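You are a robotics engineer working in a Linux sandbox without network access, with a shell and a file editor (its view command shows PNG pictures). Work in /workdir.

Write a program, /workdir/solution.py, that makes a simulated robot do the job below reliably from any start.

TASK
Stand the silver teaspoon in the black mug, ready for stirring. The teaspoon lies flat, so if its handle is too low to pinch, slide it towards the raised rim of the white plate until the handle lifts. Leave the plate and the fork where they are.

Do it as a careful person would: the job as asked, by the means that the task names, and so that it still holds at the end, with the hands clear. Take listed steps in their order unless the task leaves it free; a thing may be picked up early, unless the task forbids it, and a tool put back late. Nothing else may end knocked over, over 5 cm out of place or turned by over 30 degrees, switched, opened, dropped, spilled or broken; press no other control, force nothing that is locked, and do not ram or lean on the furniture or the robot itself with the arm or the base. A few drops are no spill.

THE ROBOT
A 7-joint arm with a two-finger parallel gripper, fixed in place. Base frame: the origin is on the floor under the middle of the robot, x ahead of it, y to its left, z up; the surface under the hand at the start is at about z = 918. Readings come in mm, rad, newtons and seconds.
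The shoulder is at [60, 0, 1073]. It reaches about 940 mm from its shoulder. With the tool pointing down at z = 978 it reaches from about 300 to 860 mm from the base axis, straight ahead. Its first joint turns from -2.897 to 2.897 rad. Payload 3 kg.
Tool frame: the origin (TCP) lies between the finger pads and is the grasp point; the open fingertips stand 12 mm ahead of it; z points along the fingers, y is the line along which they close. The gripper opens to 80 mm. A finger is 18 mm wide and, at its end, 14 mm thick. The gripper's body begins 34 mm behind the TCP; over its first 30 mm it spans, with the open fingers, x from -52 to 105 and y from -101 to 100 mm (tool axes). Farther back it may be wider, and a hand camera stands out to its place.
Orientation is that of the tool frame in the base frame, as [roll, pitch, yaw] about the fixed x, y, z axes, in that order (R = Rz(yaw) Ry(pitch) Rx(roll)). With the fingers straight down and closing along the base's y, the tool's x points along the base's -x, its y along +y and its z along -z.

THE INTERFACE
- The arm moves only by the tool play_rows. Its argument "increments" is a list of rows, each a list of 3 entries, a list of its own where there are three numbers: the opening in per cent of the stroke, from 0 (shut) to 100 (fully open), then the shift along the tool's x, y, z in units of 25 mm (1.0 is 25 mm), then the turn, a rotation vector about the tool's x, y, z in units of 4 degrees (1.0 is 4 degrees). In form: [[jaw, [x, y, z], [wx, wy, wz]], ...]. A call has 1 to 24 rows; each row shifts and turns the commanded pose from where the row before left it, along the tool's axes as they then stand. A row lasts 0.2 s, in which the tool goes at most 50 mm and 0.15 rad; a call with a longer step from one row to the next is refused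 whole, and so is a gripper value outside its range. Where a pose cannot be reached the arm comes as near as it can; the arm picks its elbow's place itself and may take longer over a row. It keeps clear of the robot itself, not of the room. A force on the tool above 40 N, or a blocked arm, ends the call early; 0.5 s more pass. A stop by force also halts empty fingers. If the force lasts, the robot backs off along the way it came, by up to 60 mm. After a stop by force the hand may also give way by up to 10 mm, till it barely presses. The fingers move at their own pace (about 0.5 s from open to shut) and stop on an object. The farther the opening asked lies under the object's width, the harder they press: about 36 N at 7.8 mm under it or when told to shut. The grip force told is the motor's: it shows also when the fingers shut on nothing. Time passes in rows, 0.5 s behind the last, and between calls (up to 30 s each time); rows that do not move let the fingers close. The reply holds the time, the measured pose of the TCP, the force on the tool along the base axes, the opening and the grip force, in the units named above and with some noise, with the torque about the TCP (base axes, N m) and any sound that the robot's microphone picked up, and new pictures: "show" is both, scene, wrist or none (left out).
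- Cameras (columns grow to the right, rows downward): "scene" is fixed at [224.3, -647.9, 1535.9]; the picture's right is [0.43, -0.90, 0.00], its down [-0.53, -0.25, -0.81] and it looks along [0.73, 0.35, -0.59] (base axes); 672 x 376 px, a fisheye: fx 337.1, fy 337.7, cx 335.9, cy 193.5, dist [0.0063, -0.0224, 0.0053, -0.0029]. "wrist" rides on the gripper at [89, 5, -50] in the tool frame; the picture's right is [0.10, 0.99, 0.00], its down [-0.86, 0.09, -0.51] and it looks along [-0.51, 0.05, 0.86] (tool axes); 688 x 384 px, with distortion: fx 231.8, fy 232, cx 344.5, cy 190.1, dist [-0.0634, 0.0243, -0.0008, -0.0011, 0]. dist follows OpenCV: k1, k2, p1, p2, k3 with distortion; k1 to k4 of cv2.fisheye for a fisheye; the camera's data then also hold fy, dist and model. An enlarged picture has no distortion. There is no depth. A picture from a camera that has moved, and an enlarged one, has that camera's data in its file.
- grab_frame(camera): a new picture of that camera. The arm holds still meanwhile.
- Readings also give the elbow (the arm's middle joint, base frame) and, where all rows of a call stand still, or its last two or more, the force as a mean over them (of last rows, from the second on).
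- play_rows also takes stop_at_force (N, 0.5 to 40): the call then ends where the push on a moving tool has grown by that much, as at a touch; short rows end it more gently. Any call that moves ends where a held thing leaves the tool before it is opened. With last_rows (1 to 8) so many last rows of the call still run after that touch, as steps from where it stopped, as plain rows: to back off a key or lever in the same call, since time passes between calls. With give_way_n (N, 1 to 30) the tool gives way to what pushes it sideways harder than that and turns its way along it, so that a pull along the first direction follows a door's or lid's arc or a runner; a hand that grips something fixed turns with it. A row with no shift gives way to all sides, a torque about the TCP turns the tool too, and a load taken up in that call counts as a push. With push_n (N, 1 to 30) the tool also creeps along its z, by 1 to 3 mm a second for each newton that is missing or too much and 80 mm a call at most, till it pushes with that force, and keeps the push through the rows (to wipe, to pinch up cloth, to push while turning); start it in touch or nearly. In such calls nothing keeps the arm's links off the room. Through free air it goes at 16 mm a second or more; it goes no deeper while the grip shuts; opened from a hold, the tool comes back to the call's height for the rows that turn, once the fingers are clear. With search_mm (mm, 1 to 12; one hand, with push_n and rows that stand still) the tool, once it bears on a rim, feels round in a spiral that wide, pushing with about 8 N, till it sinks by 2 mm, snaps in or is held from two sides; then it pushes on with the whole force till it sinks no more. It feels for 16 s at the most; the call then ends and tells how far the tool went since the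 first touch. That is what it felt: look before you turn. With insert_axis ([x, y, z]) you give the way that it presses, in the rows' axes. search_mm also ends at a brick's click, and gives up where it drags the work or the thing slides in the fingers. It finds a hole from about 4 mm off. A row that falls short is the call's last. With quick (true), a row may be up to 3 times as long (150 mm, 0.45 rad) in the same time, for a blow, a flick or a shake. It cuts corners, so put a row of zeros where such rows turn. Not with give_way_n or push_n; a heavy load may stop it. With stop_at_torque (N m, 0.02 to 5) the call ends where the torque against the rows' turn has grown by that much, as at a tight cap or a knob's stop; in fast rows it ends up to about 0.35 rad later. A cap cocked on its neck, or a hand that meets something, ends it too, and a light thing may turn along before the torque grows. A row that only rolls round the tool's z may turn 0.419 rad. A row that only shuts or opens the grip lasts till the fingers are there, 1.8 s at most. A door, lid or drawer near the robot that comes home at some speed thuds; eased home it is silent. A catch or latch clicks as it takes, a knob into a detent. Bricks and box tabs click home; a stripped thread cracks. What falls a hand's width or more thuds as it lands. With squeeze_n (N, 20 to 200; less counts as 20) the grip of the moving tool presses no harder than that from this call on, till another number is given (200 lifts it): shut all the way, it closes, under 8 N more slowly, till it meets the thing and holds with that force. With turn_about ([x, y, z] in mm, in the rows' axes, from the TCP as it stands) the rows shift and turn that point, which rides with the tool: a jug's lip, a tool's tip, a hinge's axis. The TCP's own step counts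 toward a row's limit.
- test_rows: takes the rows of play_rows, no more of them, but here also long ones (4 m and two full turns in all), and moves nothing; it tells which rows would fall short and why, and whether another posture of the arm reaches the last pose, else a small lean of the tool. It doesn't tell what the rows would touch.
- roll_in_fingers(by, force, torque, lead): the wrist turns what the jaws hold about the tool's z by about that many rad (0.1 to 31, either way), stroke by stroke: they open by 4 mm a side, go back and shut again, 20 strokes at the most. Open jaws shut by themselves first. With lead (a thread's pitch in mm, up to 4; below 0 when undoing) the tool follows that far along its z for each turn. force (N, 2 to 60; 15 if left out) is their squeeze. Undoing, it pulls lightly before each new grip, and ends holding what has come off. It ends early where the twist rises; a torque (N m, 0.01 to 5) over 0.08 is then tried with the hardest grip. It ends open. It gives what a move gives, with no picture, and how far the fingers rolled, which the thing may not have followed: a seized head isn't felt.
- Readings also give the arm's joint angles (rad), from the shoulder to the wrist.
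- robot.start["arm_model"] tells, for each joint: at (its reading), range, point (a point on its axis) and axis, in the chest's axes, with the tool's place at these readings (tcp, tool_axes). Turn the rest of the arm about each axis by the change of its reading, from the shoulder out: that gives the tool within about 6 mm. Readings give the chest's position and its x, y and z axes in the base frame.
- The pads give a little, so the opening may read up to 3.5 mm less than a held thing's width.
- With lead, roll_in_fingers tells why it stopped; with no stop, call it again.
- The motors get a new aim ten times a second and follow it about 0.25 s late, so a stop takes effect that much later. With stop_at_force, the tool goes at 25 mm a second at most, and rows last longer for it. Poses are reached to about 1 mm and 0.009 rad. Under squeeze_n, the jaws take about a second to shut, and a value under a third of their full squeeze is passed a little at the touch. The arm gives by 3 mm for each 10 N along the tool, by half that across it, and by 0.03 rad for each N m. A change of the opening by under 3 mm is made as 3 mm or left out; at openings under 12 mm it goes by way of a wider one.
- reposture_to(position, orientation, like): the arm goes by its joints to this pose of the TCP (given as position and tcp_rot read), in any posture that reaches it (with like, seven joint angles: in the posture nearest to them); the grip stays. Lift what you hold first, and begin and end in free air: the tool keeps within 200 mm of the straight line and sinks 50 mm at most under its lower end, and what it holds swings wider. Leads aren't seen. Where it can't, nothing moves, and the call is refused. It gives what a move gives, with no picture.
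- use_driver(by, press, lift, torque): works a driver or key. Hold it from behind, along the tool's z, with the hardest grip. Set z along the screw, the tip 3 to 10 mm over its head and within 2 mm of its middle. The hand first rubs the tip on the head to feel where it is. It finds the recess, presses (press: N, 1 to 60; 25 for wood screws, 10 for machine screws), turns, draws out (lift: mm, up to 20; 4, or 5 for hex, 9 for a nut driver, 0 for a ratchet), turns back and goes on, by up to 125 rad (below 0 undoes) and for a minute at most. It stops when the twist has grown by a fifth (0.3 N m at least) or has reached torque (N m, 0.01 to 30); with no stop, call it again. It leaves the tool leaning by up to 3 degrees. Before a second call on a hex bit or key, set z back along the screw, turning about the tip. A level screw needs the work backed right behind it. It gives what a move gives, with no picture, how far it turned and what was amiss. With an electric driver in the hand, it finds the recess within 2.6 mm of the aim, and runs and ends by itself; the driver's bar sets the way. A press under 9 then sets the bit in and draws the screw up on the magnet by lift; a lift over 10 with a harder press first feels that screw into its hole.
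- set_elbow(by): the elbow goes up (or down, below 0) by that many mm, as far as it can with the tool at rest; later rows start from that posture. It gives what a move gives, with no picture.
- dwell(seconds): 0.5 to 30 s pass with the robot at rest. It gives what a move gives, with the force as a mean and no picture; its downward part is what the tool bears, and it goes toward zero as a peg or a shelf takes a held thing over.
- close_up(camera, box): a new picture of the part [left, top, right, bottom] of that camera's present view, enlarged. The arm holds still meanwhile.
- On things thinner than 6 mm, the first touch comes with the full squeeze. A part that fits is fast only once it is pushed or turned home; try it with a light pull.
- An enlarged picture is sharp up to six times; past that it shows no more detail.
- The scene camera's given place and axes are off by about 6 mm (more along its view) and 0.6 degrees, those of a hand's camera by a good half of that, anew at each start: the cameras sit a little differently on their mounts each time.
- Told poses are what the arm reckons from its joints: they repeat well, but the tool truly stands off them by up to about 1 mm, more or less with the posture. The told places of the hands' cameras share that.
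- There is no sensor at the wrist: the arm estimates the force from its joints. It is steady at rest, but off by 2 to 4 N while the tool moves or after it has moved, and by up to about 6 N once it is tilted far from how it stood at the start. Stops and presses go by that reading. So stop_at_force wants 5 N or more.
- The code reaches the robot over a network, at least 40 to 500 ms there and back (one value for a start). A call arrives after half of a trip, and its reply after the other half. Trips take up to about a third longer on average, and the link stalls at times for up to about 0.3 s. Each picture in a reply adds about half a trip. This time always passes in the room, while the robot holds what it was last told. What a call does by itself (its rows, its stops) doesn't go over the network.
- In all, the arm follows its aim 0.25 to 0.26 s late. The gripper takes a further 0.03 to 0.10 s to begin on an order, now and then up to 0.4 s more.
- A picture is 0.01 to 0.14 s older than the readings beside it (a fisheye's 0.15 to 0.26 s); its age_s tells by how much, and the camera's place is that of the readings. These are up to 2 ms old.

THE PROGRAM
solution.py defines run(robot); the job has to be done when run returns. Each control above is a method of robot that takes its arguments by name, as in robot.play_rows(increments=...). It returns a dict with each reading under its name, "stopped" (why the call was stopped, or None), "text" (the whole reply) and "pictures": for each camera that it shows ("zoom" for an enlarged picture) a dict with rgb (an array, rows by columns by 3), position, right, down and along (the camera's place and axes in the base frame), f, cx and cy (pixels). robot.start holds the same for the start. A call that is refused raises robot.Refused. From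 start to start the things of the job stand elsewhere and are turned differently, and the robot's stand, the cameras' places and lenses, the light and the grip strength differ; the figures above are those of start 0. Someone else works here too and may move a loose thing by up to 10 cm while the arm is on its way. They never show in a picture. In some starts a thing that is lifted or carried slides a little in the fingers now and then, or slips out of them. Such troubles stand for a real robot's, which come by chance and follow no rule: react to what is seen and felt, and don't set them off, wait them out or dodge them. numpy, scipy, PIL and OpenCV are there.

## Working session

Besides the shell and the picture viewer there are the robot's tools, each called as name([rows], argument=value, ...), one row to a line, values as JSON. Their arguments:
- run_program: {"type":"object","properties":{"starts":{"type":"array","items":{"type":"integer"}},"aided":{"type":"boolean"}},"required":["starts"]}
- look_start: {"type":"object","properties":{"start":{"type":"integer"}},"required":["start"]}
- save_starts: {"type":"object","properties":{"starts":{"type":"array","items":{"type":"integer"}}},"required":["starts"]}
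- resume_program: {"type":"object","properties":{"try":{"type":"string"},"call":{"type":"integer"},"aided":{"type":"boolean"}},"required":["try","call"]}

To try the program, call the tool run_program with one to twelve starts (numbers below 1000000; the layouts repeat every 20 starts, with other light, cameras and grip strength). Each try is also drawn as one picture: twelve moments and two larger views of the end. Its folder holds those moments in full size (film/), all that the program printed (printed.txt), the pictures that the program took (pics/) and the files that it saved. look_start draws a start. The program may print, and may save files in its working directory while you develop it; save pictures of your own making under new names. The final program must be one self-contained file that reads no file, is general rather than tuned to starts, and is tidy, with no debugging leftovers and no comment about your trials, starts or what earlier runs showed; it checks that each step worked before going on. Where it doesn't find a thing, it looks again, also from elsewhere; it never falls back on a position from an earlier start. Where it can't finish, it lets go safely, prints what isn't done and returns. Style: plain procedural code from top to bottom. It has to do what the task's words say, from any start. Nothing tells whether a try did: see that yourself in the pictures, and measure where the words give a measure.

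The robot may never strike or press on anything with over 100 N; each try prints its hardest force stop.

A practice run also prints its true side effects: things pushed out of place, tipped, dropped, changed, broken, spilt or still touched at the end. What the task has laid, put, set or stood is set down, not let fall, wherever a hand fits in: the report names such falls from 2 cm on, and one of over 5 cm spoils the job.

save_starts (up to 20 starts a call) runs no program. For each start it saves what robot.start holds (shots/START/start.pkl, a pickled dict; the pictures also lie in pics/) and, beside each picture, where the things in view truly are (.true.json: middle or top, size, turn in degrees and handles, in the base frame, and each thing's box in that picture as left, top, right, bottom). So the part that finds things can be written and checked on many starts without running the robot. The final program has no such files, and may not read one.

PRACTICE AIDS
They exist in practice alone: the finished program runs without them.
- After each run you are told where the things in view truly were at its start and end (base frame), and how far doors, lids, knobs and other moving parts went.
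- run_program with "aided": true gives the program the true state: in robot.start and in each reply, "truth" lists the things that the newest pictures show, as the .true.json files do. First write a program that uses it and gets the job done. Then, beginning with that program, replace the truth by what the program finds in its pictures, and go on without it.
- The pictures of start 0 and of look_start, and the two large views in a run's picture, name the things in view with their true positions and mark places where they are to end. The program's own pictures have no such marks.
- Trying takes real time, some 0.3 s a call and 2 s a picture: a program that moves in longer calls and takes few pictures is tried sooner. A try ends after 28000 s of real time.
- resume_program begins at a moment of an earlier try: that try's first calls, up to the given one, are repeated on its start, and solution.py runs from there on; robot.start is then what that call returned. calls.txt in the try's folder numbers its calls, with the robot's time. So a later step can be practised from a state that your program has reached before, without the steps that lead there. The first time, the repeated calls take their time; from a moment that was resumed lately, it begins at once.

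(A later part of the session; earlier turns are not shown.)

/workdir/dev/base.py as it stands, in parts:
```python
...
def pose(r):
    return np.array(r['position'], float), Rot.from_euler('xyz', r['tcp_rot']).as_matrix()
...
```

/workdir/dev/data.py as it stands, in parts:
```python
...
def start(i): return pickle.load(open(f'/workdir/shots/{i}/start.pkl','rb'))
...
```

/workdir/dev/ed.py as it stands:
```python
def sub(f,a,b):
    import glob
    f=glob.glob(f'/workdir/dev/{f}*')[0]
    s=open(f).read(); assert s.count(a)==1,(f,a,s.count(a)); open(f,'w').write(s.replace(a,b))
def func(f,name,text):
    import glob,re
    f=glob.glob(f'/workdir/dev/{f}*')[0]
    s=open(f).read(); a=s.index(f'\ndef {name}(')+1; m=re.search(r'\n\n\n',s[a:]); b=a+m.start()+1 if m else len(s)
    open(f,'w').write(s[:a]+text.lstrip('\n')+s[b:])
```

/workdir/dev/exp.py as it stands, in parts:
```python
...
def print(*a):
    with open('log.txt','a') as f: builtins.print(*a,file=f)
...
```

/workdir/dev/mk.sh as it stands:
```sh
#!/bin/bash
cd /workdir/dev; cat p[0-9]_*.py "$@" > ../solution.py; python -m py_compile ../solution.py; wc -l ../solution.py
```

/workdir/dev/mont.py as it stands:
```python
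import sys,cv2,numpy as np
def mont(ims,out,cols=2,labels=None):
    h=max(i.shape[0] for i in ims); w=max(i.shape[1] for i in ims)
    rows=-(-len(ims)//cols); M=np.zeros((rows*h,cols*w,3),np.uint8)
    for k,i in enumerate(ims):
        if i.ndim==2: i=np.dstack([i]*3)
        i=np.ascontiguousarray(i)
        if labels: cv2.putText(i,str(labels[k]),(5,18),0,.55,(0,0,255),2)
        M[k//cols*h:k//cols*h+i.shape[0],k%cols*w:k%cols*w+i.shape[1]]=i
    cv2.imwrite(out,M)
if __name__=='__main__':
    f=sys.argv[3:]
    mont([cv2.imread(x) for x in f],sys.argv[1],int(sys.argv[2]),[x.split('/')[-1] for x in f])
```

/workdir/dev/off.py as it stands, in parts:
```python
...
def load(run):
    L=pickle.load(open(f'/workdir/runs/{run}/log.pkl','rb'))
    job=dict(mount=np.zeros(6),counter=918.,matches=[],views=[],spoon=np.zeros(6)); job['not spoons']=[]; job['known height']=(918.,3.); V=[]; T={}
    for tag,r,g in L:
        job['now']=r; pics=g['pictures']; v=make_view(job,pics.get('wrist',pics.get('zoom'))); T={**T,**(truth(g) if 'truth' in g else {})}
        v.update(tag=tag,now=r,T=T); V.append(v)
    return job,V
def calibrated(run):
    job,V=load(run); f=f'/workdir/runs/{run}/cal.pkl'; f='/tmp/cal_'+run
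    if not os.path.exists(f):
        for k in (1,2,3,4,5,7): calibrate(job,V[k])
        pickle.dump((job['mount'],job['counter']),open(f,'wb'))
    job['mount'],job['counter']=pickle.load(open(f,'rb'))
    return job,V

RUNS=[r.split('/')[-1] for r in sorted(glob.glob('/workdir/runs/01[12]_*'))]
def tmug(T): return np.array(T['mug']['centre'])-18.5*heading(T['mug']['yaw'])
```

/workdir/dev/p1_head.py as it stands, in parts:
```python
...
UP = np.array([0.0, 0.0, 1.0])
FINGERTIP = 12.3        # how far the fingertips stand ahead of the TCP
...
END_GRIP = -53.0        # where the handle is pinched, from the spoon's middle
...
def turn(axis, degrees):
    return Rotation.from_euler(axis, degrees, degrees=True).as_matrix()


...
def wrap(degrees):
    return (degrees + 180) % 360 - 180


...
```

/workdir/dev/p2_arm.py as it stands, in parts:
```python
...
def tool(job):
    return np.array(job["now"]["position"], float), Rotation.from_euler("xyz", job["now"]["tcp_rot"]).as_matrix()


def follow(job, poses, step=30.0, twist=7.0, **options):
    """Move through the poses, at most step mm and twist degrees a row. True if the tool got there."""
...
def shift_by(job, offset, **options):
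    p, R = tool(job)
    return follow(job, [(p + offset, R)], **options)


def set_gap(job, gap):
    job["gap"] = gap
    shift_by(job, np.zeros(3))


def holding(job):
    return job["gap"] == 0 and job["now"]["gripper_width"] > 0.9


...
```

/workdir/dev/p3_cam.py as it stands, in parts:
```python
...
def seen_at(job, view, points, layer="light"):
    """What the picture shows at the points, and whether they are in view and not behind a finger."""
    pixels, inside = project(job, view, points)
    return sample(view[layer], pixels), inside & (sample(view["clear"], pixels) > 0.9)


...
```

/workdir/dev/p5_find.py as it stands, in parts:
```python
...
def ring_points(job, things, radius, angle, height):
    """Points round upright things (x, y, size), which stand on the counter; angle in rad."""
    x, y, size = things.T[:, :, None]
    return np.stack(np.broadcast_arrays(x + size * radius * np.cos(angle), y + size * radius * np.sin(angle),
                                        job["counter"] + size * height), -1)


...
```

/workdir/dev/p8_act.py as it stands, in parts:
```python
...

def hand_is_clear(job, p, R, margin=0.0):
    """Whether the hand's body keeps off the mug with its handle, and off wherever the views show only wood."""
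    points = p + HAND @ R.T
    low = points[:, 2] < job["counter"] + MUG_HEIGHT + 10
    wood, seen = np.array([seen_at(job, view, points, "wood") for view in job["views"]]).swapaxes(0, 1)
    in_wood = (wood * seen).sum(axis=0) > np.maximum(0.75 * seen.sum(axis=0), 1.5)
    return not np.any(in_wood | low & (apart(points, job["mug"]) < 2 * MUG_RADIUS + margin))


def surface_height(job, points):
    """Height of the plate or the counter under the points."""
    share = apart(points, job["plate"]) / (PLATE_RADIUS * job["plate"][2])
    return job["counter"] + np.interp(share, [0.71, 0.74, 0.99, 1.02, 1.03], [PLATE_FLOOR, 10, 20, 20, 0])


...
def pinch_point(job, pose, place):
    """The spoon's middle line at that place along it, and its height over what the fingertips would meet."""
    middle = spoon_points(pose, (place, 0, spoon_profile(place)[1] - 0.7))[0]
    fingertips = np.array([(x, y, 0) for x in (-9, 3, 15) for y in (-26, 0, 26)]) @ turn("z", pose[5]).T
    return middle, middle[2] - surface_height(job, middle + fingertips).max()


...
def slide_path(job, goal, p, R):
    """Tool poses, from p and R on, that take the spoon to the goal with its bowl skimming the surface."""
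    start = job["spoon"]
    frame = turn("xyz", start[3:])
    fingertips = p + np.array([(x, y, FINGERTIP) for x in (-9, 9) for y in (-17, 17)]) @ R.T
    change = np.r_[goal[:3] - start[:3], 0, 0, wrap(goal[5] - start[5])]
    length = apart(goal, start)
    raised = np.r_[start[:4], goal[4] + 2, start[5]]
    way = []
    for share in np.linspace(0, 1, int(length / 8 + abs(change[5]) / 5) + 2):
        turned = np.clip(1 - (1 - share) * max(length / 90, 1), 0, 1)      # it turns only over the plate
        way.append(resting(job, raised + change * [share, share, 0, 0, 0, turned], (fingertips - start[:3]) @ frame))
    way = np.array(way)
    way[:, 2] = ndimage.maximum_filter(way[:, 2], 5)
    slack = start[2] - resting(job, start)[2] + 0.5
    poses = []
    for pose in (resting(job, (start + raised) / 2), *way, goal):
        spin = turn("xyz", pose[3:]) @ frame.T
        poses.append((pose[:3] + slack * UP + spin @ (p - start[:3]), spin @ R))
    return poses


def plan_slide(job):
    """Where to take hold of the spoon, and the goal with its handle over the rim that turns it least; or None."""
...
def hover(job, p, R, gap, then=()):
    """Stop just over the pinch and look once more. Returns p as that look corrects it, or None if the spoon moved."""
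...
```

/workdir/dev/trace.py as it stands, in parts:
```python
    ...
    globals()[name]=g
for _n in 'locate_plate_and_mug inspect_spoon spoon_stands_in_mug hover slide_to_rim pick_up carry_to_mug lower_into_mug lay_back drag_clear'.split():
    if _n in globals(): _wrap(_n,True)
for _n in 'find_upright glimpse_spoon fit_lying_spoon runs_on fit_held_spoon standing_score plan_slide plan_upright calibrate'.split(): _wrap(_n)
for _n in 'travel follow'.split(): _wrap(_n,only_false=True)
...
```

View /workdir/start0/pics/000_scene.png

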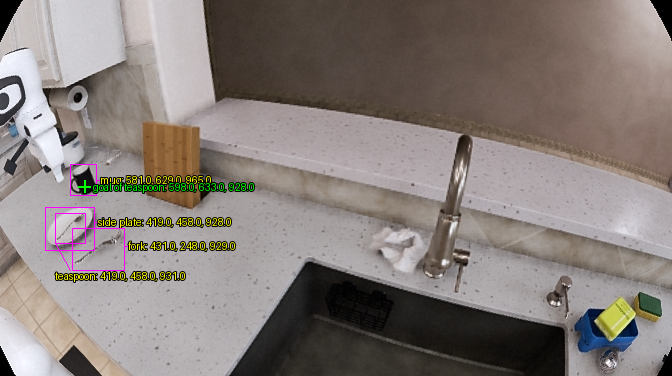

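```bash
cd /workdir; cat > dev/t.py <<'E'
exec(open('/workdir/dev/off.py').read())
job,V=load('013_start36')
J=pickle.load(open('/workdir/runs/013_start36/job.pkl','rb')); job.update(J)
class Rb: pass
rb=Rb(); rb.start=pickle.load(open('/workdir/runs/013_start36/log.pkl','rb'))[0][1]; job['robot']=rb
job['views']=[v for v in V if v['tag'] in('start','locate_plate_and_mug','look_across','look_down')]
print(job['spoon'],job['mug'],job['plate'],job['counter'])
print(V[-1]['T'])
print(plan_slide(job))
E
python dev/t.py; cat runs/013_start36/calls.txt | tail -25
```

```text
[ 573.21  338.94  908.17  -19.18   -0.67 -140.99] [499.93 483.88   1.01] [493.83  42.91   1.01] 906.8729028529187
{'teaspoon': {'name': 'teaspoon', 'centre': [576.0, 336.0, 916.0], 'size': [140.0, 29.0, 14.0], 'yaw': -141.0, 'tilt': 13, 'foot_top_z': [905.0, 926.0], 'handles': [[591.0, 349.0, 916.0]]}, 'mug': {'name': 'mug', 'centre': [518.0, 482.0, 956.0], 'size': [116.0, 78.0, 95.0], 'yaw': -3.0, 'tilt': 0, 'foot_top_z': [909.0, 1004.0], 'handles': [[571.0, 479.0, 964.0]]}, 'side plate': {'name': 'side plate', 'centre': [495.0, 42.0, 919.0], 'size': [200.0, 197.0, 20.0], 'yaw': -7.0, 'tilt': 0, 'foot_top_z': [909.0, 929.0]}, 'fork': {'name': 'fork', 'centre': [504.0, -166.0, 920.0], 'size': [184.0, 24.0, 22.0], 'yaw': 51.0, 'tilt': 0, 'foot_top_z': [909.0, 931.0], 'handles': [[487.0, -186.0, 916.0]]}, 'bamboo stand': {'name': 'bamboo stand', 'centre': [764.0, -68.0, 1023.0], 'size': [155.0, 221.0, 229.0], 'yaw': -29.0, 'tilt': 0, 'foot_top_z': [909.0, 1138.0]}}
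None
36 63.3 s play_rows
37 63.5 s grab_frame
38 65.0 s close_up
39 68.0 s play_rows
40 68.2 s grab_frame
41 69.2 s close_up
42 75.4 s play_rows
43 79.6 s play_rows
44 81.3 s play_rows
45 81.5 s grab_frame
46 84.3 s play_rows
47 85.4 s play_rows
48 88.3 s play_rows
49 88.5 s grab_frame
50 94.3 s play_rows
51 97.1 s play_rows
52 98.2 s play_rows
53 100.1 s play_rows
54 100.3 s grab_frame
55 102.6 s play_rows
56 102.8 s grab_frame
57 103.9 s close_up
58 107.0 s play_rows
59 107.2 s grab_frame
60 107.6 s close_up
```

View /workdir/runs/013_start36/film.png

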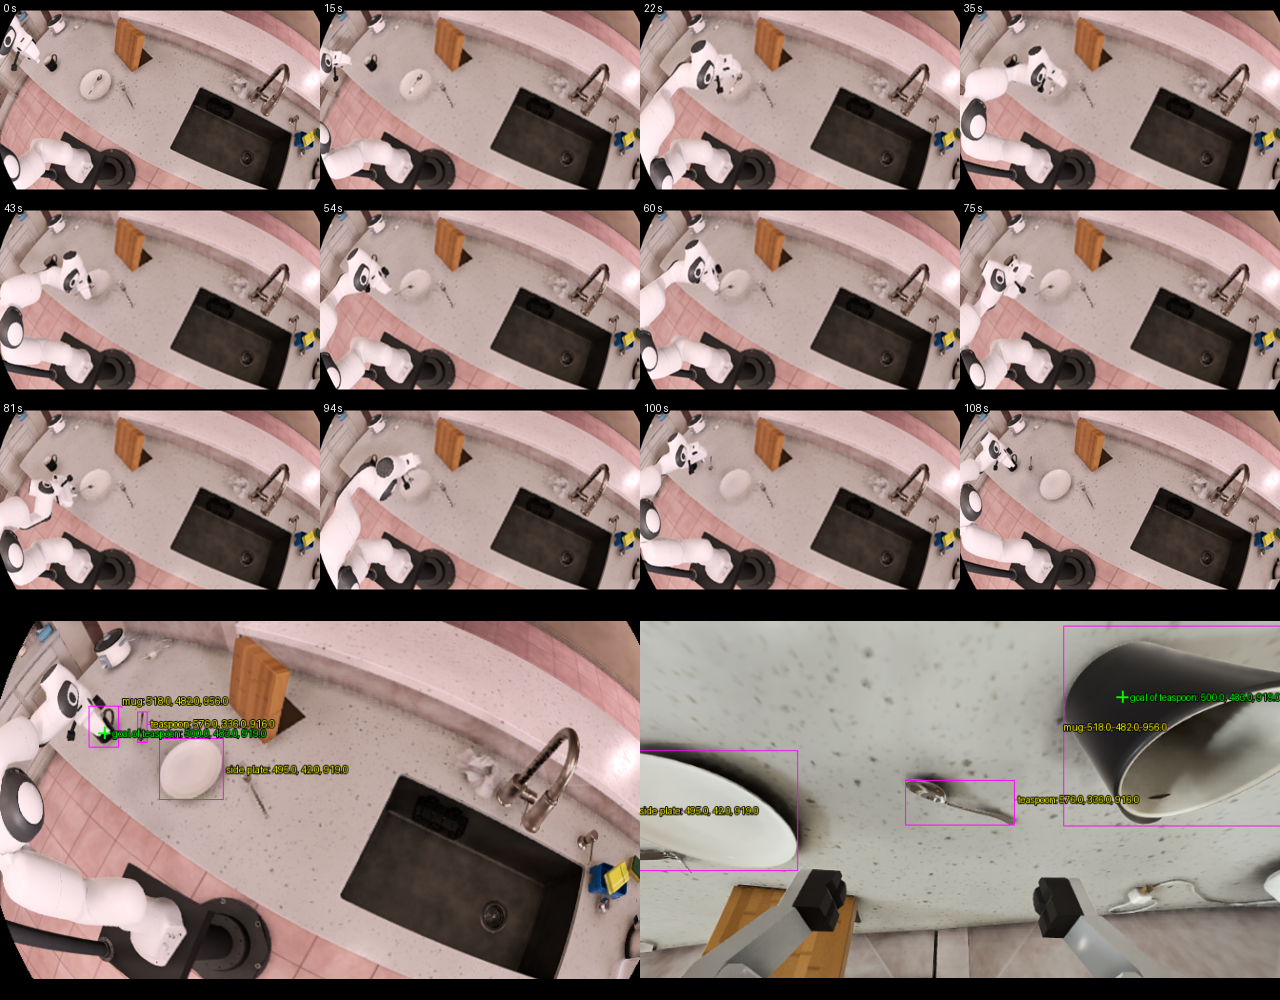

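```bash
cd /workdir; cat > dev/t.py <<'E'
exec(open('/workdir/dev/ed.py').read())
func('p8','slide_to_rim','''
def touch_down(job, p, R):
    """Lower the open fingers to p or just beyond. Returns how much higher than reckoned the surface was felt."""
    if follow(job, [(p - 5 * UP, R)], step=0.8, stop_at_force=5):
        return 0.0
    corners = fingertips(*tool(job), job["gap"])
    higher = np.min(corners[:, 2] - surface_height(job, corners))
    shift_by(job, 1.5 * UP)
    if abs(higher) > 4:
        return 0.0
    job["counter"] += higher
    job["known height"] = (job["counter"], 0.3)
    return higher


def slide_to_rim(job, p, R, goal):
    """Guide the spoon by its neck towards the rim until its handle lies on the rim and stands out over it."""
    p = hover(job, p, R, 24, slide_path(job, goal, p, R)[-1:])
    if p is None or not follow(job, [(p + 8 * UP, R)], step=4, stop_at_force=6):
        return
    higher = touch_down(job, p, R)
    job["spoon"][2] += higher
    goal[2] += higher
    set_gap(job, 0)
    if holding(job):
        follow(job, slide_path(job, goal, *tool(job)), step=8, twist=5, stop_at_force=12)
''')
sub('p8','''    fingertips = p + np.array([(x, y, FINGERTIP) for x in (-9, 9) for y in (-17, 17)]) @ R.T
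''','''    corners = (fingertips(p, R, 6) - start[:3]) @ frame
''')
sub('p8','(fingertips - start[:3]) @ frame))','corners))')
sub('p8','''def hand_is_clear(''','''def fingertips(p, R, gap):
    return p + np.array([(x, y * (gap / 2 + 14), FINGERTIP) for x in (-9, 9) for y in (-1, 1)]) @ R.T


def hand_is_clear(''')
sub('p8','''    fingertips = np.array([(x, y, 0) for x in (-9, 3, 15) for y in (-26, 0, 26)]) @ turn("z", pose[5]).T
    return middle, middle[2] - surface_height(job, middle + fingertips).max()''','''    footprint = np.array([(x, y, 0) for x in (-9, 3, 15) for y in (-26, 0, 26)]) @ turn("z", pose[5]).T
    return middle, middle[2] - surface_height(job, middle + footprint).max()''')
sub('trace',"plan_slide plan_upright","plan_slide touch_down plan_upright")
E
python dev/t.py; dev/mk.sh trace.py
cat > dev/t2.py <<'E'
exec(open('/workdir/dev/off.py').read())
for run in RUNS:
    job,V=calibrated(run); T=V[7]['T']; m=tmug(T); job['mug']=np.array([m[0]+1,m[1]-1,T['mug']['size'][2]/95]); job['views']=[V[k] for k in (0,1,2,3,4,5,7)]
    around = np.radians(np.arange(0, 360, 4))
    bars = np.array([ring_points(job, job["mug"][None], 70, around, height)[0] for height in (45, 55, 65)])
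    black, seen = np.array([seen_at(job, view, bars, "black") for view in job["views"]]).swapaxes(0, 1)
    share = (black*seen).sum(axis=(0,1)) / (seen.sum(axis=(0,1)) + 1e-6)
    rel=wrap(np.degrees(around)-T['mug']['yaw'])
    print(run,T['mug']['yaw'],int(seen.sum()/270),'max %.2f true %.2f'%(share.max(),share[abs(rel)<5].max()),np.sort(rel[share>share.max()-.25]).astype(int))
E
python dev/t2.py
```

```text
952 ../solution.py
011_start0 -167.0 5 max 1.00 true 0.53 [19 23 27 31 35 39 43 47]
011_start17 -148.0 2 max 0.97 true 0.81 [-4  0  8 20 24 28 32]
011_start19 16.0 3 max 0.99 true 0.39 [156 160 164]
011_start7 -134.0 4 max 0.60 true 0.57 [-46 -42 -38 -34 -30 -26 -22 -18 -14 -10  -6  -2   2   6  10  14  18  22  26]
011_start8 28.0 3 max 0.89 true 0.26 [-164 -160 -156 -152 -148]
011_start9 -27.0 4 max 0.81 true 0.81 [-5 -1  3]
012_start14 126.0 4 max 0.75 true 0.69 [ -2   2   6  10  34  38  42  46  50  54  58  62  66  70  74  78  82  86  90  94  98 102]
012_start21 79.0 3 max 1.00 true 0.64 [137 141 145 149 153]
012_start22 120.0 4 max 1.00 true 0.99 [  0   4   8  92  96 100 104 108]
012_start23 -74.0 2 max 0.88 true 0.59 [-58 -54 -50 -46 -42 -34 -30 -26 -22 -18 -14 -10  -6]
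012_start24 -17.0 1 max 1.00 true 1.00 [-99 -95  -3   1   5]
012_start25 147.0 4 max 0.97 true 0.97 [-3  1  5 77 81]
012_start26 30.0 3 max 0.69 true 0.62 [-162 -158 -154 -150 -146 -142 -138   -2    2]
012_start30 113.0 4 max 0.90 true 0.90 [-9 -5 -1  3  7 51 55 59 63 67]
012_start31 -4.0 3 max 0.79 true 0.79 [-148 -144 -132 -124 -120 -116   -4    0]
012_start32 -18.0 4 max 0.75 true 0.75 [-154 -150 -146 -142 -138 -134 -122 -118   -2    2]
012_start36 -3.0 4 max 0.90 true 0.47 [-141 -137 -133 -129]
012_start38 178.0 4 max 1.00 true 0.93 [-6 -2  6 10 14 18 22 26]
```

run_program(starts=[40,41,43,45,46,47,49,50,51,53,58,59], aided=true)

```text
start 40: the program ran to its end; ended at 111 s after 57 calls; force stops 0; side effects: none; picture: runs/014_start40/film.png
truly, at the start (base frame, mm): teaspoon middle [419.0, 458.0, 931.0], turned 3.0 degrees; mug middle [580.0, 629.0, 965.0], turned -167.0 degrees; side plate middle [419.0, 458.0, 928.0], turned 3.0 degrees; fork middle [430.0, 249.0, 929.0], turned -17.0 degrees
truly, at the end (base frame, mm): teaspoon middle [616.0, 639.0, 987.0], turned -166.0 degrees; mug middle [580.0, 629.0, 965.0], turned -167.0 degrees; side plate middle [419.0, 458.0, 928.0], turned 3.0 degrees; rice cooker lever middle [591.0, 971.0, 968.0], turned to 0.0 degrees (shut 0.0, open 12.0); rice cooker plug middle [778.0, 727.0, 929.0], turned 109.0 degrees; rice cooker lid middle [680.0, 1005.0, 1063.0], turned 3.0 degrees
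truly, parts that move: rice cooker lever turns from 0 (shut) to 12 (open) degrees: 0 at the start, 0 to 0 on the way, 0 at the end
The teaspoon stands in the mug.

start 41: the program ran to its end; ended at 36 s after 17 calls; force stops 0; side effects: none; picture: runs/014_start41/film.png
truly, at the start (base frame, mm): teaspoon middle [501.0, 179.0, 924.0], turned 7.0 degrees; mug middle [599.0, 647.0, 958.0], turned 79.0 degrees; side plate middle [501.0, 179.0, 921.0], turned 7.0 degrees
truly, at the end (base frame, mm): teaspoon middle [501.0, 179.0, 924.0], turned 7.0 degrees; mug middle [599.0, 647.0, 958.0], turned 79.0 degrees; side plate middle [501.0, 179.0, 921.0], turned 7.0 degrees; bamboo stand middle [767.0, 197.0, 1019.0], turned -8.0 degrees; fork middle [488.0, -113.0, 922.0], turned 38.0 degrees
truly, parts that move: first corner drawer slides from 0 (shut) to 380 (open) mm: 0 at the start, 0 to 0 on the way, 0 at the end
The teaspoon is not in the mug: the hand has no room to get at the teaspoon.

start 43: the program ran to its end; ended at 129 s after 65 calls; force stops 0; side effects: none; picture: runs/014_start43/film.png
truly, at the start (base frame, mm): teaspoon middle [451.0, 505.0, 930.0], turned 5.0 degrees; mug middle [360.0, 705.0, 965.0], turned -74.0 degrees; side plate middle [451.0, 505.0, 927.0], turned 5.0 degrees
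truly, at the end (base frame, mm): teaspoon middle [366.0, 741.0, 988.0], turned -124.0 degrees; mug middle [360.0, 705.0, 965.0], turned -74.0 degrees; side plate middle [451.0, 505.0, 927.0], turned 5.0 degrees
truly, parts that move: second corner drawer slides from 0 (shut) to 380 (open) mm: 0 at the start, 0 to 0 on the way, 0 at the end; rice cooker lever turns from 0 (shut) to 12 (open) degrees: 0 at the start, 0 to 0 on the way, 0 at the end
The teaspoon stands in the mug.

start 45: the program ran to its end; ended at 100 s after 55 calls; force stops 0; side effects: none; picture: runs/014_start45/film.png
truly, at the start (base frame, mm): teaspoon middle [510.0, 143.0, 919.0], turned -6.0 degrees; mug middle [465.0, 492.0, 953.0], turned 147.0 degrees; side plate middle [510.0, 143.0, 916.0], turned -6.0 degrees
truly, at the end (base frame, mm): teaspoon middle [494.0, 499.0, 976.0], turned -132.0 degrees; mug middle [465.0, 492.0, 953.0], turned 147.0 degrees; side plate middle [510.0, 143.0, 916.0], turned -6.0 degrees
truly, parts that move: second corner drawer slides from 0 (shut) to 380 (open) mm: 0 at the start, 0 to 0 on the way, 0 at the end; first corner drawer slides from 0 (shut) to 380 (open) mm: 0 at the start, 0 to 0 on the way, 0 at the end; rice cooker lever turns from 0 (shut) to 12 (open) degrees: 0 at the start, 0 to 0 on the way, 0 at the end; third corner drawer slides from 0 (shut) to 380 (open) mm: 0 at the start, 0 to 0 on the way, 0 at the end
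The teaspoon stands in the mug.

start 46: the program ran to its end; ended at 111 s after 57 calls; force stops 0; side effects: none; picture: runs/014_start46/film.png
truly, at the start (base frame, mm): teaspoon middle [464.0, 244.0, 934.0], turned 6.0 degrees; mug middle [274.0, 625.0, 969.0], turned 30.0 degrees; side plate middle [464.0, 244.0, 931.0], turned 6.0 degrees; fork middle [509.0, -18.0, 932.0], turned 25.0 degrees
truly, at the end (base frame, mm): teaspoon middle [267.0, 636.0, 992.0], turned -114.0 degrees; mug middle [274.0, 625.0, 969.0], turned 30.0 degrees; side plate middle [463.0, 244.0, 931.0], turned 6.0 degrees
truly, parts that move: first corner drawer slides from 0 (shut) to 380 (open) mm: 0 at the start, 0 to 0 on the way, 0 at the end; second corner drawer slides from 0 (shut) to 380 (open) mm: 0 at the start, 0 to 0 on the way, 0 at the end; third corner drawer slides from 0 (shut) to 380 (open) mm: 0 at the start, 0 to 0 on the way, 0 at the end
The teaspoon stands in the mug.

start 47: the program ran to its end; ended at 26 s after 16 calls; force stops 0; side effects: none; picture: runs/014_start47/film.png
truly, at the start (base frame, mm): teaspoon middle [463.0, 150.0, 936.0], turned 1.0 degrees; mug middle [458.0, 379.0, 970.0], turned -134.0 degrees; side plate middle [463.0, 150.0, 933.0], turned 1.0 degrees; bamboo stand middle [735.0, 137.0, 1028.0], turned 52.0 degrees
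truly, at the end (base frame, mm): teaspoon middle [463.0, 150.0, 936.0], turned 1.0 degrees; mug middle [458.0, 379.0, 970.0], turned -134.0 degrees; side plate middle [463.0, 150.0, 933.0], turned 1.0 degrees; bamboo stand middle [735.0, 137.0, 1028.0], turned 52.0 degrees; fork middle [443.0, -152.0, 933.0], turned -10.0 degrees
The teaspoon is not in the mug: the hand has no room to get at the teaspoon.

start 49: the program ran to its end; ended at 26 s after 16 calls; force stops 0; side effects: none; picture: runs/014_start49/film.png
truly, at the start (base frame, mm): teaspoon middle [504.0, 26.0, 921.0], turned 0.0 degrees; mug middle [423.0, 353.0, 955.0], turned -27.0 degrees; side plate middle [504.0, 26.0, 917.0], turned 0.0 degrees; bamboo stand middle [772.0, 43.0, 1031.0], turned 56.0 degrees; fork middle [496.0, -293.0, 919.0], turned -31.0 degrees
truly, at the end (base frame, mm): teaspoon middle [504.0, 26.0, 921.0], turned 0.0 degrees; mug middle [423.0, 353.0, 955.0], turned -27.0 degrees; side plate middle [504.0, 26.0, 917.0], turned 0.0 degrees; bamboo stand middle [772.0, 43.0, 1031.0], turned 56.0 degrees; first corner drawer middle [502.0, -43.0, 761.0], slid to 0.0 (shut 0.0, open 380.0); fork middle [496.0, -293.0, 919.0], turned -31.0 degrees
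truly, parts that move: first corner drawer slides from 0 (shut) to 380 (open) mm: 0 at the start, 0 to 0 on the way, 0 at the end
The teaspoon is not in the mug: the hand has no room to get at the teaspoon.

start 50: the program ran to its end; ended at 29 s after 16 calls; force stops 0; side effects: none; picture: runs/014_start50/film.png
truly, at the start (base frame, mm): teaspoon middle [642.0, -402.0, 934.0], turned -5.0 degrees; mug middle [708.0, 73.0, 968.0], turned 113.0 degrees; side plate middle [642.0, -402.0, 930.0], turned -5.0 degrees
truly, at the end (base frame, mm): teaspoon middle [642.0, -402.0, 934.0], turned -5.0 degrees; mug middle [708.0, 73.0, 968.0], turned 113.0 degrees; side plate middle [642.0, -402.0, 930.0], turned -5.0 degrees; second corner drawer middle [639.0, -406.0, 774.0], slid to 0.0 (shut 0.0, open 380.0); fork middle [565.0, -666.0, 932.0], turned -47.0 degrees; rice cooker plug middle [995.0, -205.0, 931.0], turned 90.0 degrees
truly, parts that move: rice cooker lever turns from 0 (shut) to 12 (open) degrees: 0 at the start, 0 to 0 on the way, 0 at the end; third corner drawer slides from 0 (shut) to 380 (open) mm: 0 at the start, 0 to 0 on the way, 0 at the end; second corner drawer slides from 0 (shut) to 380 (open) mm: 0 at the start, 0 to 0 on the way, 0 at the end
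The teaspoon is not in the mug: the hand has no room to get at the teaspoon.

start 51: the program ran to its end; ended at 28 s after 17 calls; force stops 0; side effects: none; picture: runs/014_start51/film.png
truly, at the start (base frame, mm): teaspoon middle [505.0, 108.0, 929.0], turned 1.0 degrees; mug middle [420.0, 527.0, 963.0], turned -4.0 degrees; side plate middle [505.0, 108.0, 925.0], turned 1.0 degrees
truly, at the end (base frame, mm): teaspoon middle [505.0, 108.0, 929.0], turned 1.0 degrees; mug middle [420.0, 527.0, 963.0], turned -4.0 degrees; side plate middle [505.0, 108.0, 925.0], turned 1.0 degrees; first corner drawer middle [505.0, 11.0, 769.0], slid to 0.0 (shut 0.0, open 380.0); bamboo stand middle [835.0, 76.0, 1021.0], turned -47.0 degrees; fork middle [485.0, -201.0, 925.0], turned -42.0 degrees; second corner drawer middle [497.0, 441.0, 769.0], slid to 0.0 (shut 0.0, open 380.0)
truly, parts that move: first corner drawer slides from 0 (shut) to 380 (open) mm: 0 at the start, 0 to 0 on the way, 0 at the end; second corner drawer slides from 0 (shut) to 380 (open) mm: 0 at the start, 0 to 0 on the way, 0 at the end
The teaspoon is not in the mug: the hand has no room to get at the teaspoon.

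start 53: the program ran to its end; ended at 182 s after 101 calls; force stops 0; side effects: none; picture: runs/014_start53/film.png
truly, at the start (base frame, mm): teaspoon middle [432.0, 290.0, 930.0], turned 6.0 degrees; mug middle [307.0, 531.0, 964.0], turned -78.0 degrees; side plate middle [432.0, 290.0, 926.0], turned 6.0 degrees; fork middle [427.0, -19.0, 927.0], turned -42.0 degrees
truly, at the end (base frame, mm): teaspoon middle [312.0, 569.0, 987.0], turned -113.0 degrees; mug middle [307.0, 531.0, 964.0], turned -78.0 degrees; side plate middle [430.0, 291.0, 926.0], turned 3.0 degrees
truly, parts that move: second corner drawer slides from 0 (shut) to 380 (open) mm: 0 at the start, 0 to 0 on the way, 0 at the end
The teaspoon stands in the mug.

start 58: the program ran to its end; ended at 44 s after 25 calls; force stops 0; side effects: none; picture: runs/014_start58/film.png
truly, at the start (base frame, mm): teaspoon middle [622.0, 196.0, 922.0], turned -6.0 degrees; mug middle [714.0, 441.0, 957.0], turned 178.0 degrees; side plate middle [622.0, 196.0, 919.0], turned -6.0 degrees
truly, at the end (base frame, mm): teaspoon middle [622.0, 196.0, 922.0], turned -6.0 degrees; mug middle [714.0, 441.0, 957.0], turned 178.0 degrees; side plate middle [622.0, 196.0, 919.0], turned -6.0 degrees; bamboo stand middle [794.0, 58.0, 1020.0], turned -53.0 degrees; fork middle [569.0, -14.0, 920.0], turned -23.0 degrees; second corner drawer middle [546.0, 385.0, 762.0], slid to 0.0 (shut 0.0, open 380.0); first corner drawer middle [502.0, -43.0, 762.0], slid to 0.0 (shut 0.0, open 380.0)
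truly, parts that move: first corner drawer slides from 0 (shut) to 380 (open) mm: 0 at the start, 0 to 0 on the way, 0 at the end; second corner drawer slides from 0 (shut) to 380 (open) mm: 0 at the start, 0 to 0 on the way, 0 at the end
The teaspoon is not in the mug: the hand has no room to get at the teaspoon.

start 59: the program ran to its end; ended at 24 s after 16 calls; force stops 0; side effects: none; picture: runs/014_start59/film.png
truly, at the start (base frame, mm): teaspoon middle [607.0, -447.0, 927.0], turned -7.0 degrees; mug middle [718.0, 33.0, 961.0], turned 16.0 degrees; side plate middle [607.0, -447.0, 924.0], turned -7.0 degrees
truly, at the end (base frame, mm): teaspoon middle [607.0, -447.0, 927.0], turned -7.0 degrees; mug middle [718.0, 33.0, 961.0], turned 16.0 degrees; side plate middle [607.0, -447.0, 924.0], turned -7.0 degrees; fork middle [629.0, -667.0, 926.0], turned 40.0 degrees
truly, parts that move: rice cooker lever turns from 0 (shut) to 12 (open) degrees: 0 at the start, 0 to 0 on the way, 0 at the end; third corner drawer slides from 0 (shut) to 380 (open) mm: 0 at the start, 0 to 0 on the way, 0 at the end; second corner drawer slides from 0 (shut) to 380 (open) mm: 0 at the start, 0 to 0 on the way, 0 at the end; first corner drawer slides from 0 (shut) to 380 (open) mm: 0 at the start, 0 to 0 on the way, 0 at the end
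The teaspoon is not in the mug: the hand has no room to get at the teaspoon.
```

```bash
cd /workdir; cat >> dev/off.py <<'E'
class Rb: pass
def revive(run):
    job,V=load(run)
    job.update(pickle.load(open(f'/workdir/runs/{run}/job.pkl','rb')))
    rb=Rb(); rb.start=pickle.load(open(f'/workdir/runs/{run}/log.pkl','rb'))[0][1]; job['robot']=rb
    job['views']=[v for v in V if v['tag'] in('start','locate_plate_and_mug','look_across','look_down')][:14]
    return job,V
E
cat > dev/t.py <<'E'
exec(open('/workdir/dev/off.py').read())
for s in (41,47,49,50,51,58,59):
    job,V=revive(f'014_start{s}'); T=V[-1]['T']
    print(s,job['spoon'],job['mug'],job['plate'],job['counter'],T['side plate']['foot_top_z'])
    _h=hand_is_clear; _p=posture; _e=plan_end_grip; c=[]
    def hand_is_clear(job,p,R,m=0):
        r=_h(job,p,R,m)
        if not r: c.append('H' if m else 'h')
        return r
    def posture(job,poses,least_bend=-.4):
        r=_p(job,poses,least_bend)
        if r is None: c.append('P' if len(poses)==2 else 'p')
        return r
    def plan_end_grip(job,pose,margin=0):
        r=_e(job,pose,margin)
        if abs(pose[5])<65: c.append(f' {pose[5]:.0f}:{pinch_point(job,pose,END_GRIP)[1]:.1f}:{pose[4]}{"+" if r else "-"}|')
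        return r
    print(plan_slide(job),''.join(c)[:400])
    hand_is_clear=_h; posture=_p; plan_end_grip=_e
E
python dev/t.py; cat runs/014_start58/log.txt runs/014_start53/log.txt | grep -v "find_upright\|calibrate"
```

```text
41 [503.5  180.49 917.41  -4.41  -0.39   7.32] [596.99 632.     0.99] [502.75 180.03   1.01] 910.925092617618 [911.0, 931.0]
None  7:20.5:7.5-| 2:20.5:7.5-| 12:20.5:7.5-| -3:20.5:7.5-| 17:20.5:7.5-| -8:20.5:7.5-| 22:20.5:7.5-| -13:20.5:7.5+|hh 27:20.5:7.5-| -18:20.5:7.5+|hh 32:20.5:7.5-| -23:20.5:7.5+|hh 37:20.5:7.5-| -28:20.5:7.5+|hh 42:20.5:7.5-| -33:20.5:7.5+|hh 47:20.5:7.5-| -38:20.5:7.5+|hh 52:20.5:7.5-| -43:20.5:7.5+|hh 57:20.5:7.5+|hh -48:20.5:7.5+|hh 62:20.5:7.5+|hh -53:20.5:7.5+|hh -58:20.5:7.5+|hh -63:20.5:7.5+|hh
47 [464.64 149.77 929.54  -2.94   0.85   1.1 ] [470.99 391.92   0.98] [462.35 149.77   1.  ] 923.0089443887825 [923.0, 943.0]
None  1:20.5:7.5-| -4:20.5:7.5-| 6:20.5:7.5-| -9:20.5:7.5-| 11:20.5:7.5-| -14:20.5:7.5-| 16:20.5:7.5-| -19:20.5:7.5-| 21:20.5:7.5-| -24:20.5:7.5+|hh 26:20.5:7.5-| -29:20.5:7.5+|hh 31:20.5:7.5-|H -34:20.5:7.5-| 36:20.5:7.5-|H -39:20.5:7.5-| 41:20.5:7.5-|H -44:20.5:7.5-| 46:20.5:7.5-|H -49:20.5:7.5-| 51:20.5:7.5-|H -54:20.5:7.5-| 56:20.5:7.5-|H -59:20.5:7.5-| 61:20.5:7.5-|H -64:20.5:7.5-|
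49 [503.81  26.34 914.41  -3.85   0.     0.62] [406.41 361.02   0.99] [503.18  27.33   1.  ] 907.3629817994156 [907.0, 927.0]
None  1:20.5:7.5-| -4:20.5:7.5-| 6:20.5:7.5-| -9:20.5:7.5-| 11:20.5:7.5-| -14:20.5:7.5-| 16:20.5:7.5-| -19:20.5:7.5-| 21:20.5:7.5-| -24:20.5:7.5-| 26:20.5:7.5-| -29:20.5:7.5-| 31:20.5:7.5-| -34:20.5:7.5-| 36:20.5:7.5-| -39:20.5:7.5+|hh 41:20.5:7.5-| -44:20.5:7.5+|hh 46:20.5:7.5+|hh -49:20.5:7.5+|hh 51:20.5:7.5+|hh -54:20.5:7.5+|hh 56:20.5:7.5+|hh -59:20.5:7.5+|hh 61:20.5:7.5+|hh -64:20.5:7.5+|hh
50 [ 641.85 -401.72  928.34   -0.92    0.05   -4.8 ] [716.    62.2    0.99] [ 641.98 -402.75    1.01] 921.671375744676 [920.0, 940.0]
None  -5:20.5:7.5+|hh -10:20.5:7.5+|hh 0:20.5:7.5+|hhP -15:20.5:7.5-| 5:20.5:7.5+|hhP -20:20.5:7.5-| 10:20.5:7.5+|hhP -25:20.5:7.5-| 15:20.5:7.5+|hhP -30:20.5:7.5-| 20:20.5:7.5+|hhP -35:20.5:7.5-| 25:20.5:7.5+|hhP -40:20.5:7.5-| 30:20.5:7.5+|hhP -45:20.5:7.5-| 35:20.5:7.5+|hhP -50:20.5:7.5-| 40:20.5:7.5+|hh -55:20.5:7.5+|hh 45:20.5:7.5+|hh -60:20.5:7.5+|hh 50:20.5:7.5+|hh -65:20.5:7.5+|hh 55:20.5:7.5+|
51 [505.81 107.72 923.6   -1.69   0.15   1.17] [403.45 529.     0.99] [504.57 109.49   1.  ] 916.5050684632065 [915.0, 935.0]
None  1:20.5:7.5-| -4:20.5:7.5-| 6:20.5:7.5-| -9:20.5:7.5-| 11:20.5:7.5-| -14:20.5:7.5-| 16:20.5:7.5-| -19:20.5:7.5-| 21:20.5:7.5-| -24:20.5:7.5+|hh 26:20.5:7.5-| -29:20.5:7.5+|hh 31:20.5:7.5-| -34:20.5:7.5+|hh 36:20.5:7.5-| -39:20.5:7.5+|hh 41:20.5:7.5-| -44:20.5:7.5+|hh 46:20.5:7.5-| -49:20.5:7.5+|hh 51:20.5:7.5+|hh -54:20.5:7.5+|hh 56:20.5:7.5+|hh -59:20.5:7.5+|hh 61:20.5:7.5+|hh -64:20.5:7.5+|hh
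58 [622.31 196.1  915.1   -3.61  -0.05  -6.17] [732.87 443.48   1.01] [621.41 196.43   1.01] 909.0958769805726 [909.0, 929.0]
None  -6:20.5:7.5+|hh -11:20.5:7.5+|hhP -1:20.5:7.5-| -16:20.5:7.5+|hhP 4:20.5:7.5-| -21:20.5:7.5+|hhP 9:20.5:7.5-| -26:20.5:7.5+|hhP 14:20.5:7.5-| -31:20.5:7.5+|hhP 19:20.5:7.5-| -36:20.5:7.5+|hhP 24:20.5:7.5-| -41:20.5:7.5+|hhP 29:20.5:7.5-| -46:20.5:7.5+|hhP 34:20.5:7.5-| -51:20.5:7.5+|hhP 39:20.5:7.5-| -56:20.5:7.5+|hhP 44:20.5:7.5-| -61:20.5:7.5+|hh 49:20.5:7.5+|hh 54:20.5:7.5+|hh 59:20.5:7.5+|hhH
59 [ 607.37 -446.88  922.38   -1.52    0.16   -6.92] [703.2   35.52   1.  ] [ 607.6  -445.87    1.  ] 915.2688688672121 [914.0, 934.0]
None  -7:20.5:7.5+|hh -12:20.5:7.5+|hh -2:20.5:7.5+|hh -17:20.5:7.5+|hh 3:20.5:7.5+|hhP -22:20.5:7.5-| 8:20.5:7.5+|hhP -27:20.5:7.5-| 13:20.5:7.5+|hhP -32:20.5:7.5-| 18:20.5:7.5+|hhP -37:20.5:7.5-| 23:20.5:7.5+|hhP -42:20.5:7.5-| 28:20.5:7.5+|hhP -47:20.5:7.5-| 33:20.5:7.5+|hhP -52:20.5:7.5-| 38:20.5:7.5+|hhP -57:20.5:7.5-| 43:20.5:7.5+|hh -62:20.5:7.5+|hh 48:20.5:7.5+|hh 53:20.5:7.5+|hh 58:20.5:7.5+|h
 > locate_plate_and_mug t=0.0
 < locate_plate_and_mug () w=80.1 h=238.1 q=[ 0.8  0.1 -0.1  1.9 -0.2  0.9  0.5] true [622.0, 196.0, 922.0] -6.0 0 [5.4s]
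 > inspect_spoon t=35.4
   - glimpse_spoon [620.8 194.6 915.1   0.    0.   -4. ]  
   - fit_lying_spoon (0.59,[622.3 196.1 915.1  -3.6  -0.1  -6.2])  
   - runs_on -0.02  
 < inspect_spoon True w=80.1 h=159.9 q=[ 0.6 -0.  -0.2  2.1 -0.1  1.   1. ] true [622.0, 196.0, 922.0] -6.0 0 [2.5s]
 - plan_slide None  [1.2s]
 > locate_plate_and_mug t=0.0
 < locate_plate_and_mug () w=79.9 h=239.8 q=[ 0.4 -1.1  0.4  2.7  0.3  1.1  0.3] true [432.0, 290.0, 930.0] 6.0 0 [2.4s]
 > inspect_spoon t=18.0
   - glimpse_spoon [432.7 290.4 922.4   0.    0.    8. ]  
   - fit_lying_spoon (0.59,[432.6 291.  923.5  -1.6   0.4   6.3])  
   - runs_on -0.02  
 < inspect_spoon True w=79.9 h=160.5 q=[ 0.2 -0.4  0.6  2.4  0.1  1.   1. ] true [432.0, 290.0, 930.0] 6.0 0 [2.0s]
 - plan_slide ([438.6 292.  937.1],R,[361.1 290.1 928.8  -1.6   7.5   1.3])  
 > slide_to_rim t=24.9
   > hover t=24.9
   < hover [438.6 292.  937.1] w=23.7 h=61.0 q=[ 0.2 -0.1  0.5  2.4  0.1  0.8  0.5] true [432.0, 290.0, 930.0] 6.0 0 
   STOP 21 stopped in row 16: the force on the tool changed by as much as was ask [-0.6, 0.6, 2.4] [438.1, 291.5, 935.1] 23.7
   - follow False [438.1, 291.5, 935.1] q=[ 0.2  0.   0.5  2.5 -0.   0.7  0.6] 
   - touch_down 0.20  
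   shut 23 4.1 [438.0, 291.7, 936.1]
 < slide_to_rim None w=4.4 h=26.0 q=[ 0.2 -0.1  0.5  2.6  0.2  0.8  0.6] true [432.0, 290.0, 930.0] 6.0 0 
 > inspect_spoon t=44.7
   - glimpse_spoon [358.2 292.6 922.4   0.    0.    0. ]  
   - fit_lying_spoon (0.56,[359.3 290.9 929.2  -0.2   8.    1.4])  
   - runs_on 0.01  
 < inspect_spoon True w=79.9 h=160.4 q=[ 0.2 -0.6  0.7  2.6  0.3  1.1  1. ] true [360.0, 290.0, 936.0] 1.0 8 [2.2s]
 > pick_up t=51.2
   > hover t=51.2
   < hover [307.  289.7 937.7] w=31.8 h=61.5 q=[ 0.6 -0.5  0.4  2.9 -0.9  0.4 -1.4] true [360.0, 290.0, 936.0] 1.0 8 
   shut 38 9.2 [306.3, 288.9, 937.7]
   STOP 39 stopped in row 4: the held thing left the tool; the commanded pose is  [-1.3, -0.8, -0.2] [322.2, 290.2, 980.4] 0.0
   - follow False [322.2, 290.2, 980.4] q=[ 0.7 -0.5  0.2  2.9 -0.7  0.5 -1.7] 
 < pick_up False w=0.0 h=64.1 q=[ 0.7 -0.5  0.2  2.9 -0.7  0.5 -1.7] true [360.0, 290.0, 936.0] 1.0 8 
 > inspect_spoon t=70.7
   - glimpse_spoon [358.2 294.2 922.2   0.    0.    0. ]  
   - fit_lying_spoon (0.58,[358.9 291.4 928.8  -2.1   7.7   1.6])  
   - runs_on -0.01  
 < inspect_spoon True w=79.5 h=160.2 q=[ 0.2 -0.6  0.7  2.5  0.3  1.1  1. ] true [359.0, 291.0, 936.0] 1.0 7 [2.8s]
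 > pick_up t=82.2
   > hover t=82.2
   < hover [306.5 289.6 937. ] w=31.4 h=61.3 q=[ 0.6 -0.5  0.4  2.9 -0.9  0.4 -1.4] true [359.0, 291.0, 936.0] 1.0 7 
   shut 54 9.2 [306.8, 289.3, 936.8]
   STOP 55 stopped in row 8: the held thing left the tool; the commanded pose is  [-0.3, 1.2, -0.5] [355.2, 289.0, 1028.0] 0.0
   - follow False [355.2, 289.0, 1028.0] q=[ 0.9 -0.4 -0.   2.7 -0.3  0.7 -2.2] 
 < pick_up False w=0.0 h=111.9 q=[ 0.9 -0.4 -0.   2.7 -0.3  0.7 -2.2] true [359.0, 291.0, 936.0] 1.0 7 
 > inspect_spoon t=101.8
   - glimpse_spoon [365.2 293.  922.1   0.    0.    0. ]  
   - fit_lying_spoon (0.57,[368.1 290.1 929.6 -16.9   7.8   3.2])  
   - runs_on 0.01  
 < inspect_spoon True w=79.9 h=160.1 q=[ 0.2 -0.6  0.7  2.5  0.3  1.   1. ] true [369.0, 292.0, 936.0] 3.0 16 [3.0s]
 - plan_slide ([375.3 293.6 941.9],R,[359.9 287.  928.7 -16.9   8.    3.2])  
 > slide_to_rim t=110.7
   > hover t=110.7
   < hover [375.3 293.2 941.9] w=24.1 h=65.6 q=[ 0.2 -0.3  0.6  2.6  0.2  0.8  0.6] true [369.0, 292.0, 936.0] 3.0 16 
   - touch_down 0.00  
   shut 69 4.1 [376.1, 293.6, 936.9]
 < slide_to_rim None w=4.1 h=22.7 q=[ 0.2 -0.2  0.6  2.6  0.2  0.7  0.6] true [369.0, 292.0, 936.0] 3.0 16 
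 > inspect_spoon t=128.1
   - glimpse_spoon [358.3 294.1 922.1   0.    0.   -4. ]  
   - fit_lying_spoon (0.58,[359.1 290.5 929.1  -2.4   7.8  -0.8])  
   - runs_on 0.01  
 < inspect_spoon True w=79.9 h=159.8 q=[ 0.1 -0.6  0.7  2.5  0.3  1.1  1. ] true [359.0, 290.0, 936.0] -1.0 7 [1.2s]
 > pick_up t=134.0
   > hover t=134.0
   < hover [306.8 291.  937.3] w=32.6 h=61.2 q=[ 0.6 -0.5  0.4  2.9 -0.9  0.5 -1.4] true [359.0, 290.0, 936.0] -1.0 7 
   shut 84 9.2 [307.0, 291.3, 937.9]
   - fit_held_spoon True [-53.   -0.6  89.6   0.2  45.4] [90.  1. 84.] w=9.2 
 < pick_up True w=9.2 h=149.5 q=[ 0.9 -0.3 -0.1  2.4 -0.1  1.  -2.3] true [420.0, 292.0, 1032.0] -1.0 45 
 > carry_to_mug t=151.0
   - plan_upright R  
   - fit_held_spoon True [-53.1  -0.6  89.6   0.6  46.2] [89.  2. 85.] w=9.2 
 < carry_to_mug True w=9.2 h=236.5 q=[ 0.8 -0.3  0.2  2.4  0.6  0.4 -0.7] true [363.0, 442.0, 1101.0] -116.0 84 
 > lower_into_mug t=160.1
   - fit_held_spoon True [-53.5  -0.5  87.4   0.7  46.2] [89.  2. 85.] w=9.2 
   STOP 95 stopped in row 20: the force on the tool changed by as much as was ask [1.2, 0.0, 0.9] [308.5, 560.7, 1044.0] 9.2
   - follow False [308.5, 560.7, 1044.0] q=[ 0.7  0.1  0.5  2.4  0.3  0.1 -0.4] 
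 < lower_into_mug True w=9.2 h=127.9 q=[ 0.7  0.1  0.5  2.4  0.3  0.1 -0.4] true [307.0, 557.0, 1061.0] -117.0 84 
 > spoon_stands_in_mug t=175.1
   - standing_score 1.00  
 < spoon_stands_in_mug True w=79.5 h=239.8 q=[-0.  -0.5  1.4  1.9  0.1  1.2  1.3] true [312.0, 569.0, 987.0] -113.0 68 
```

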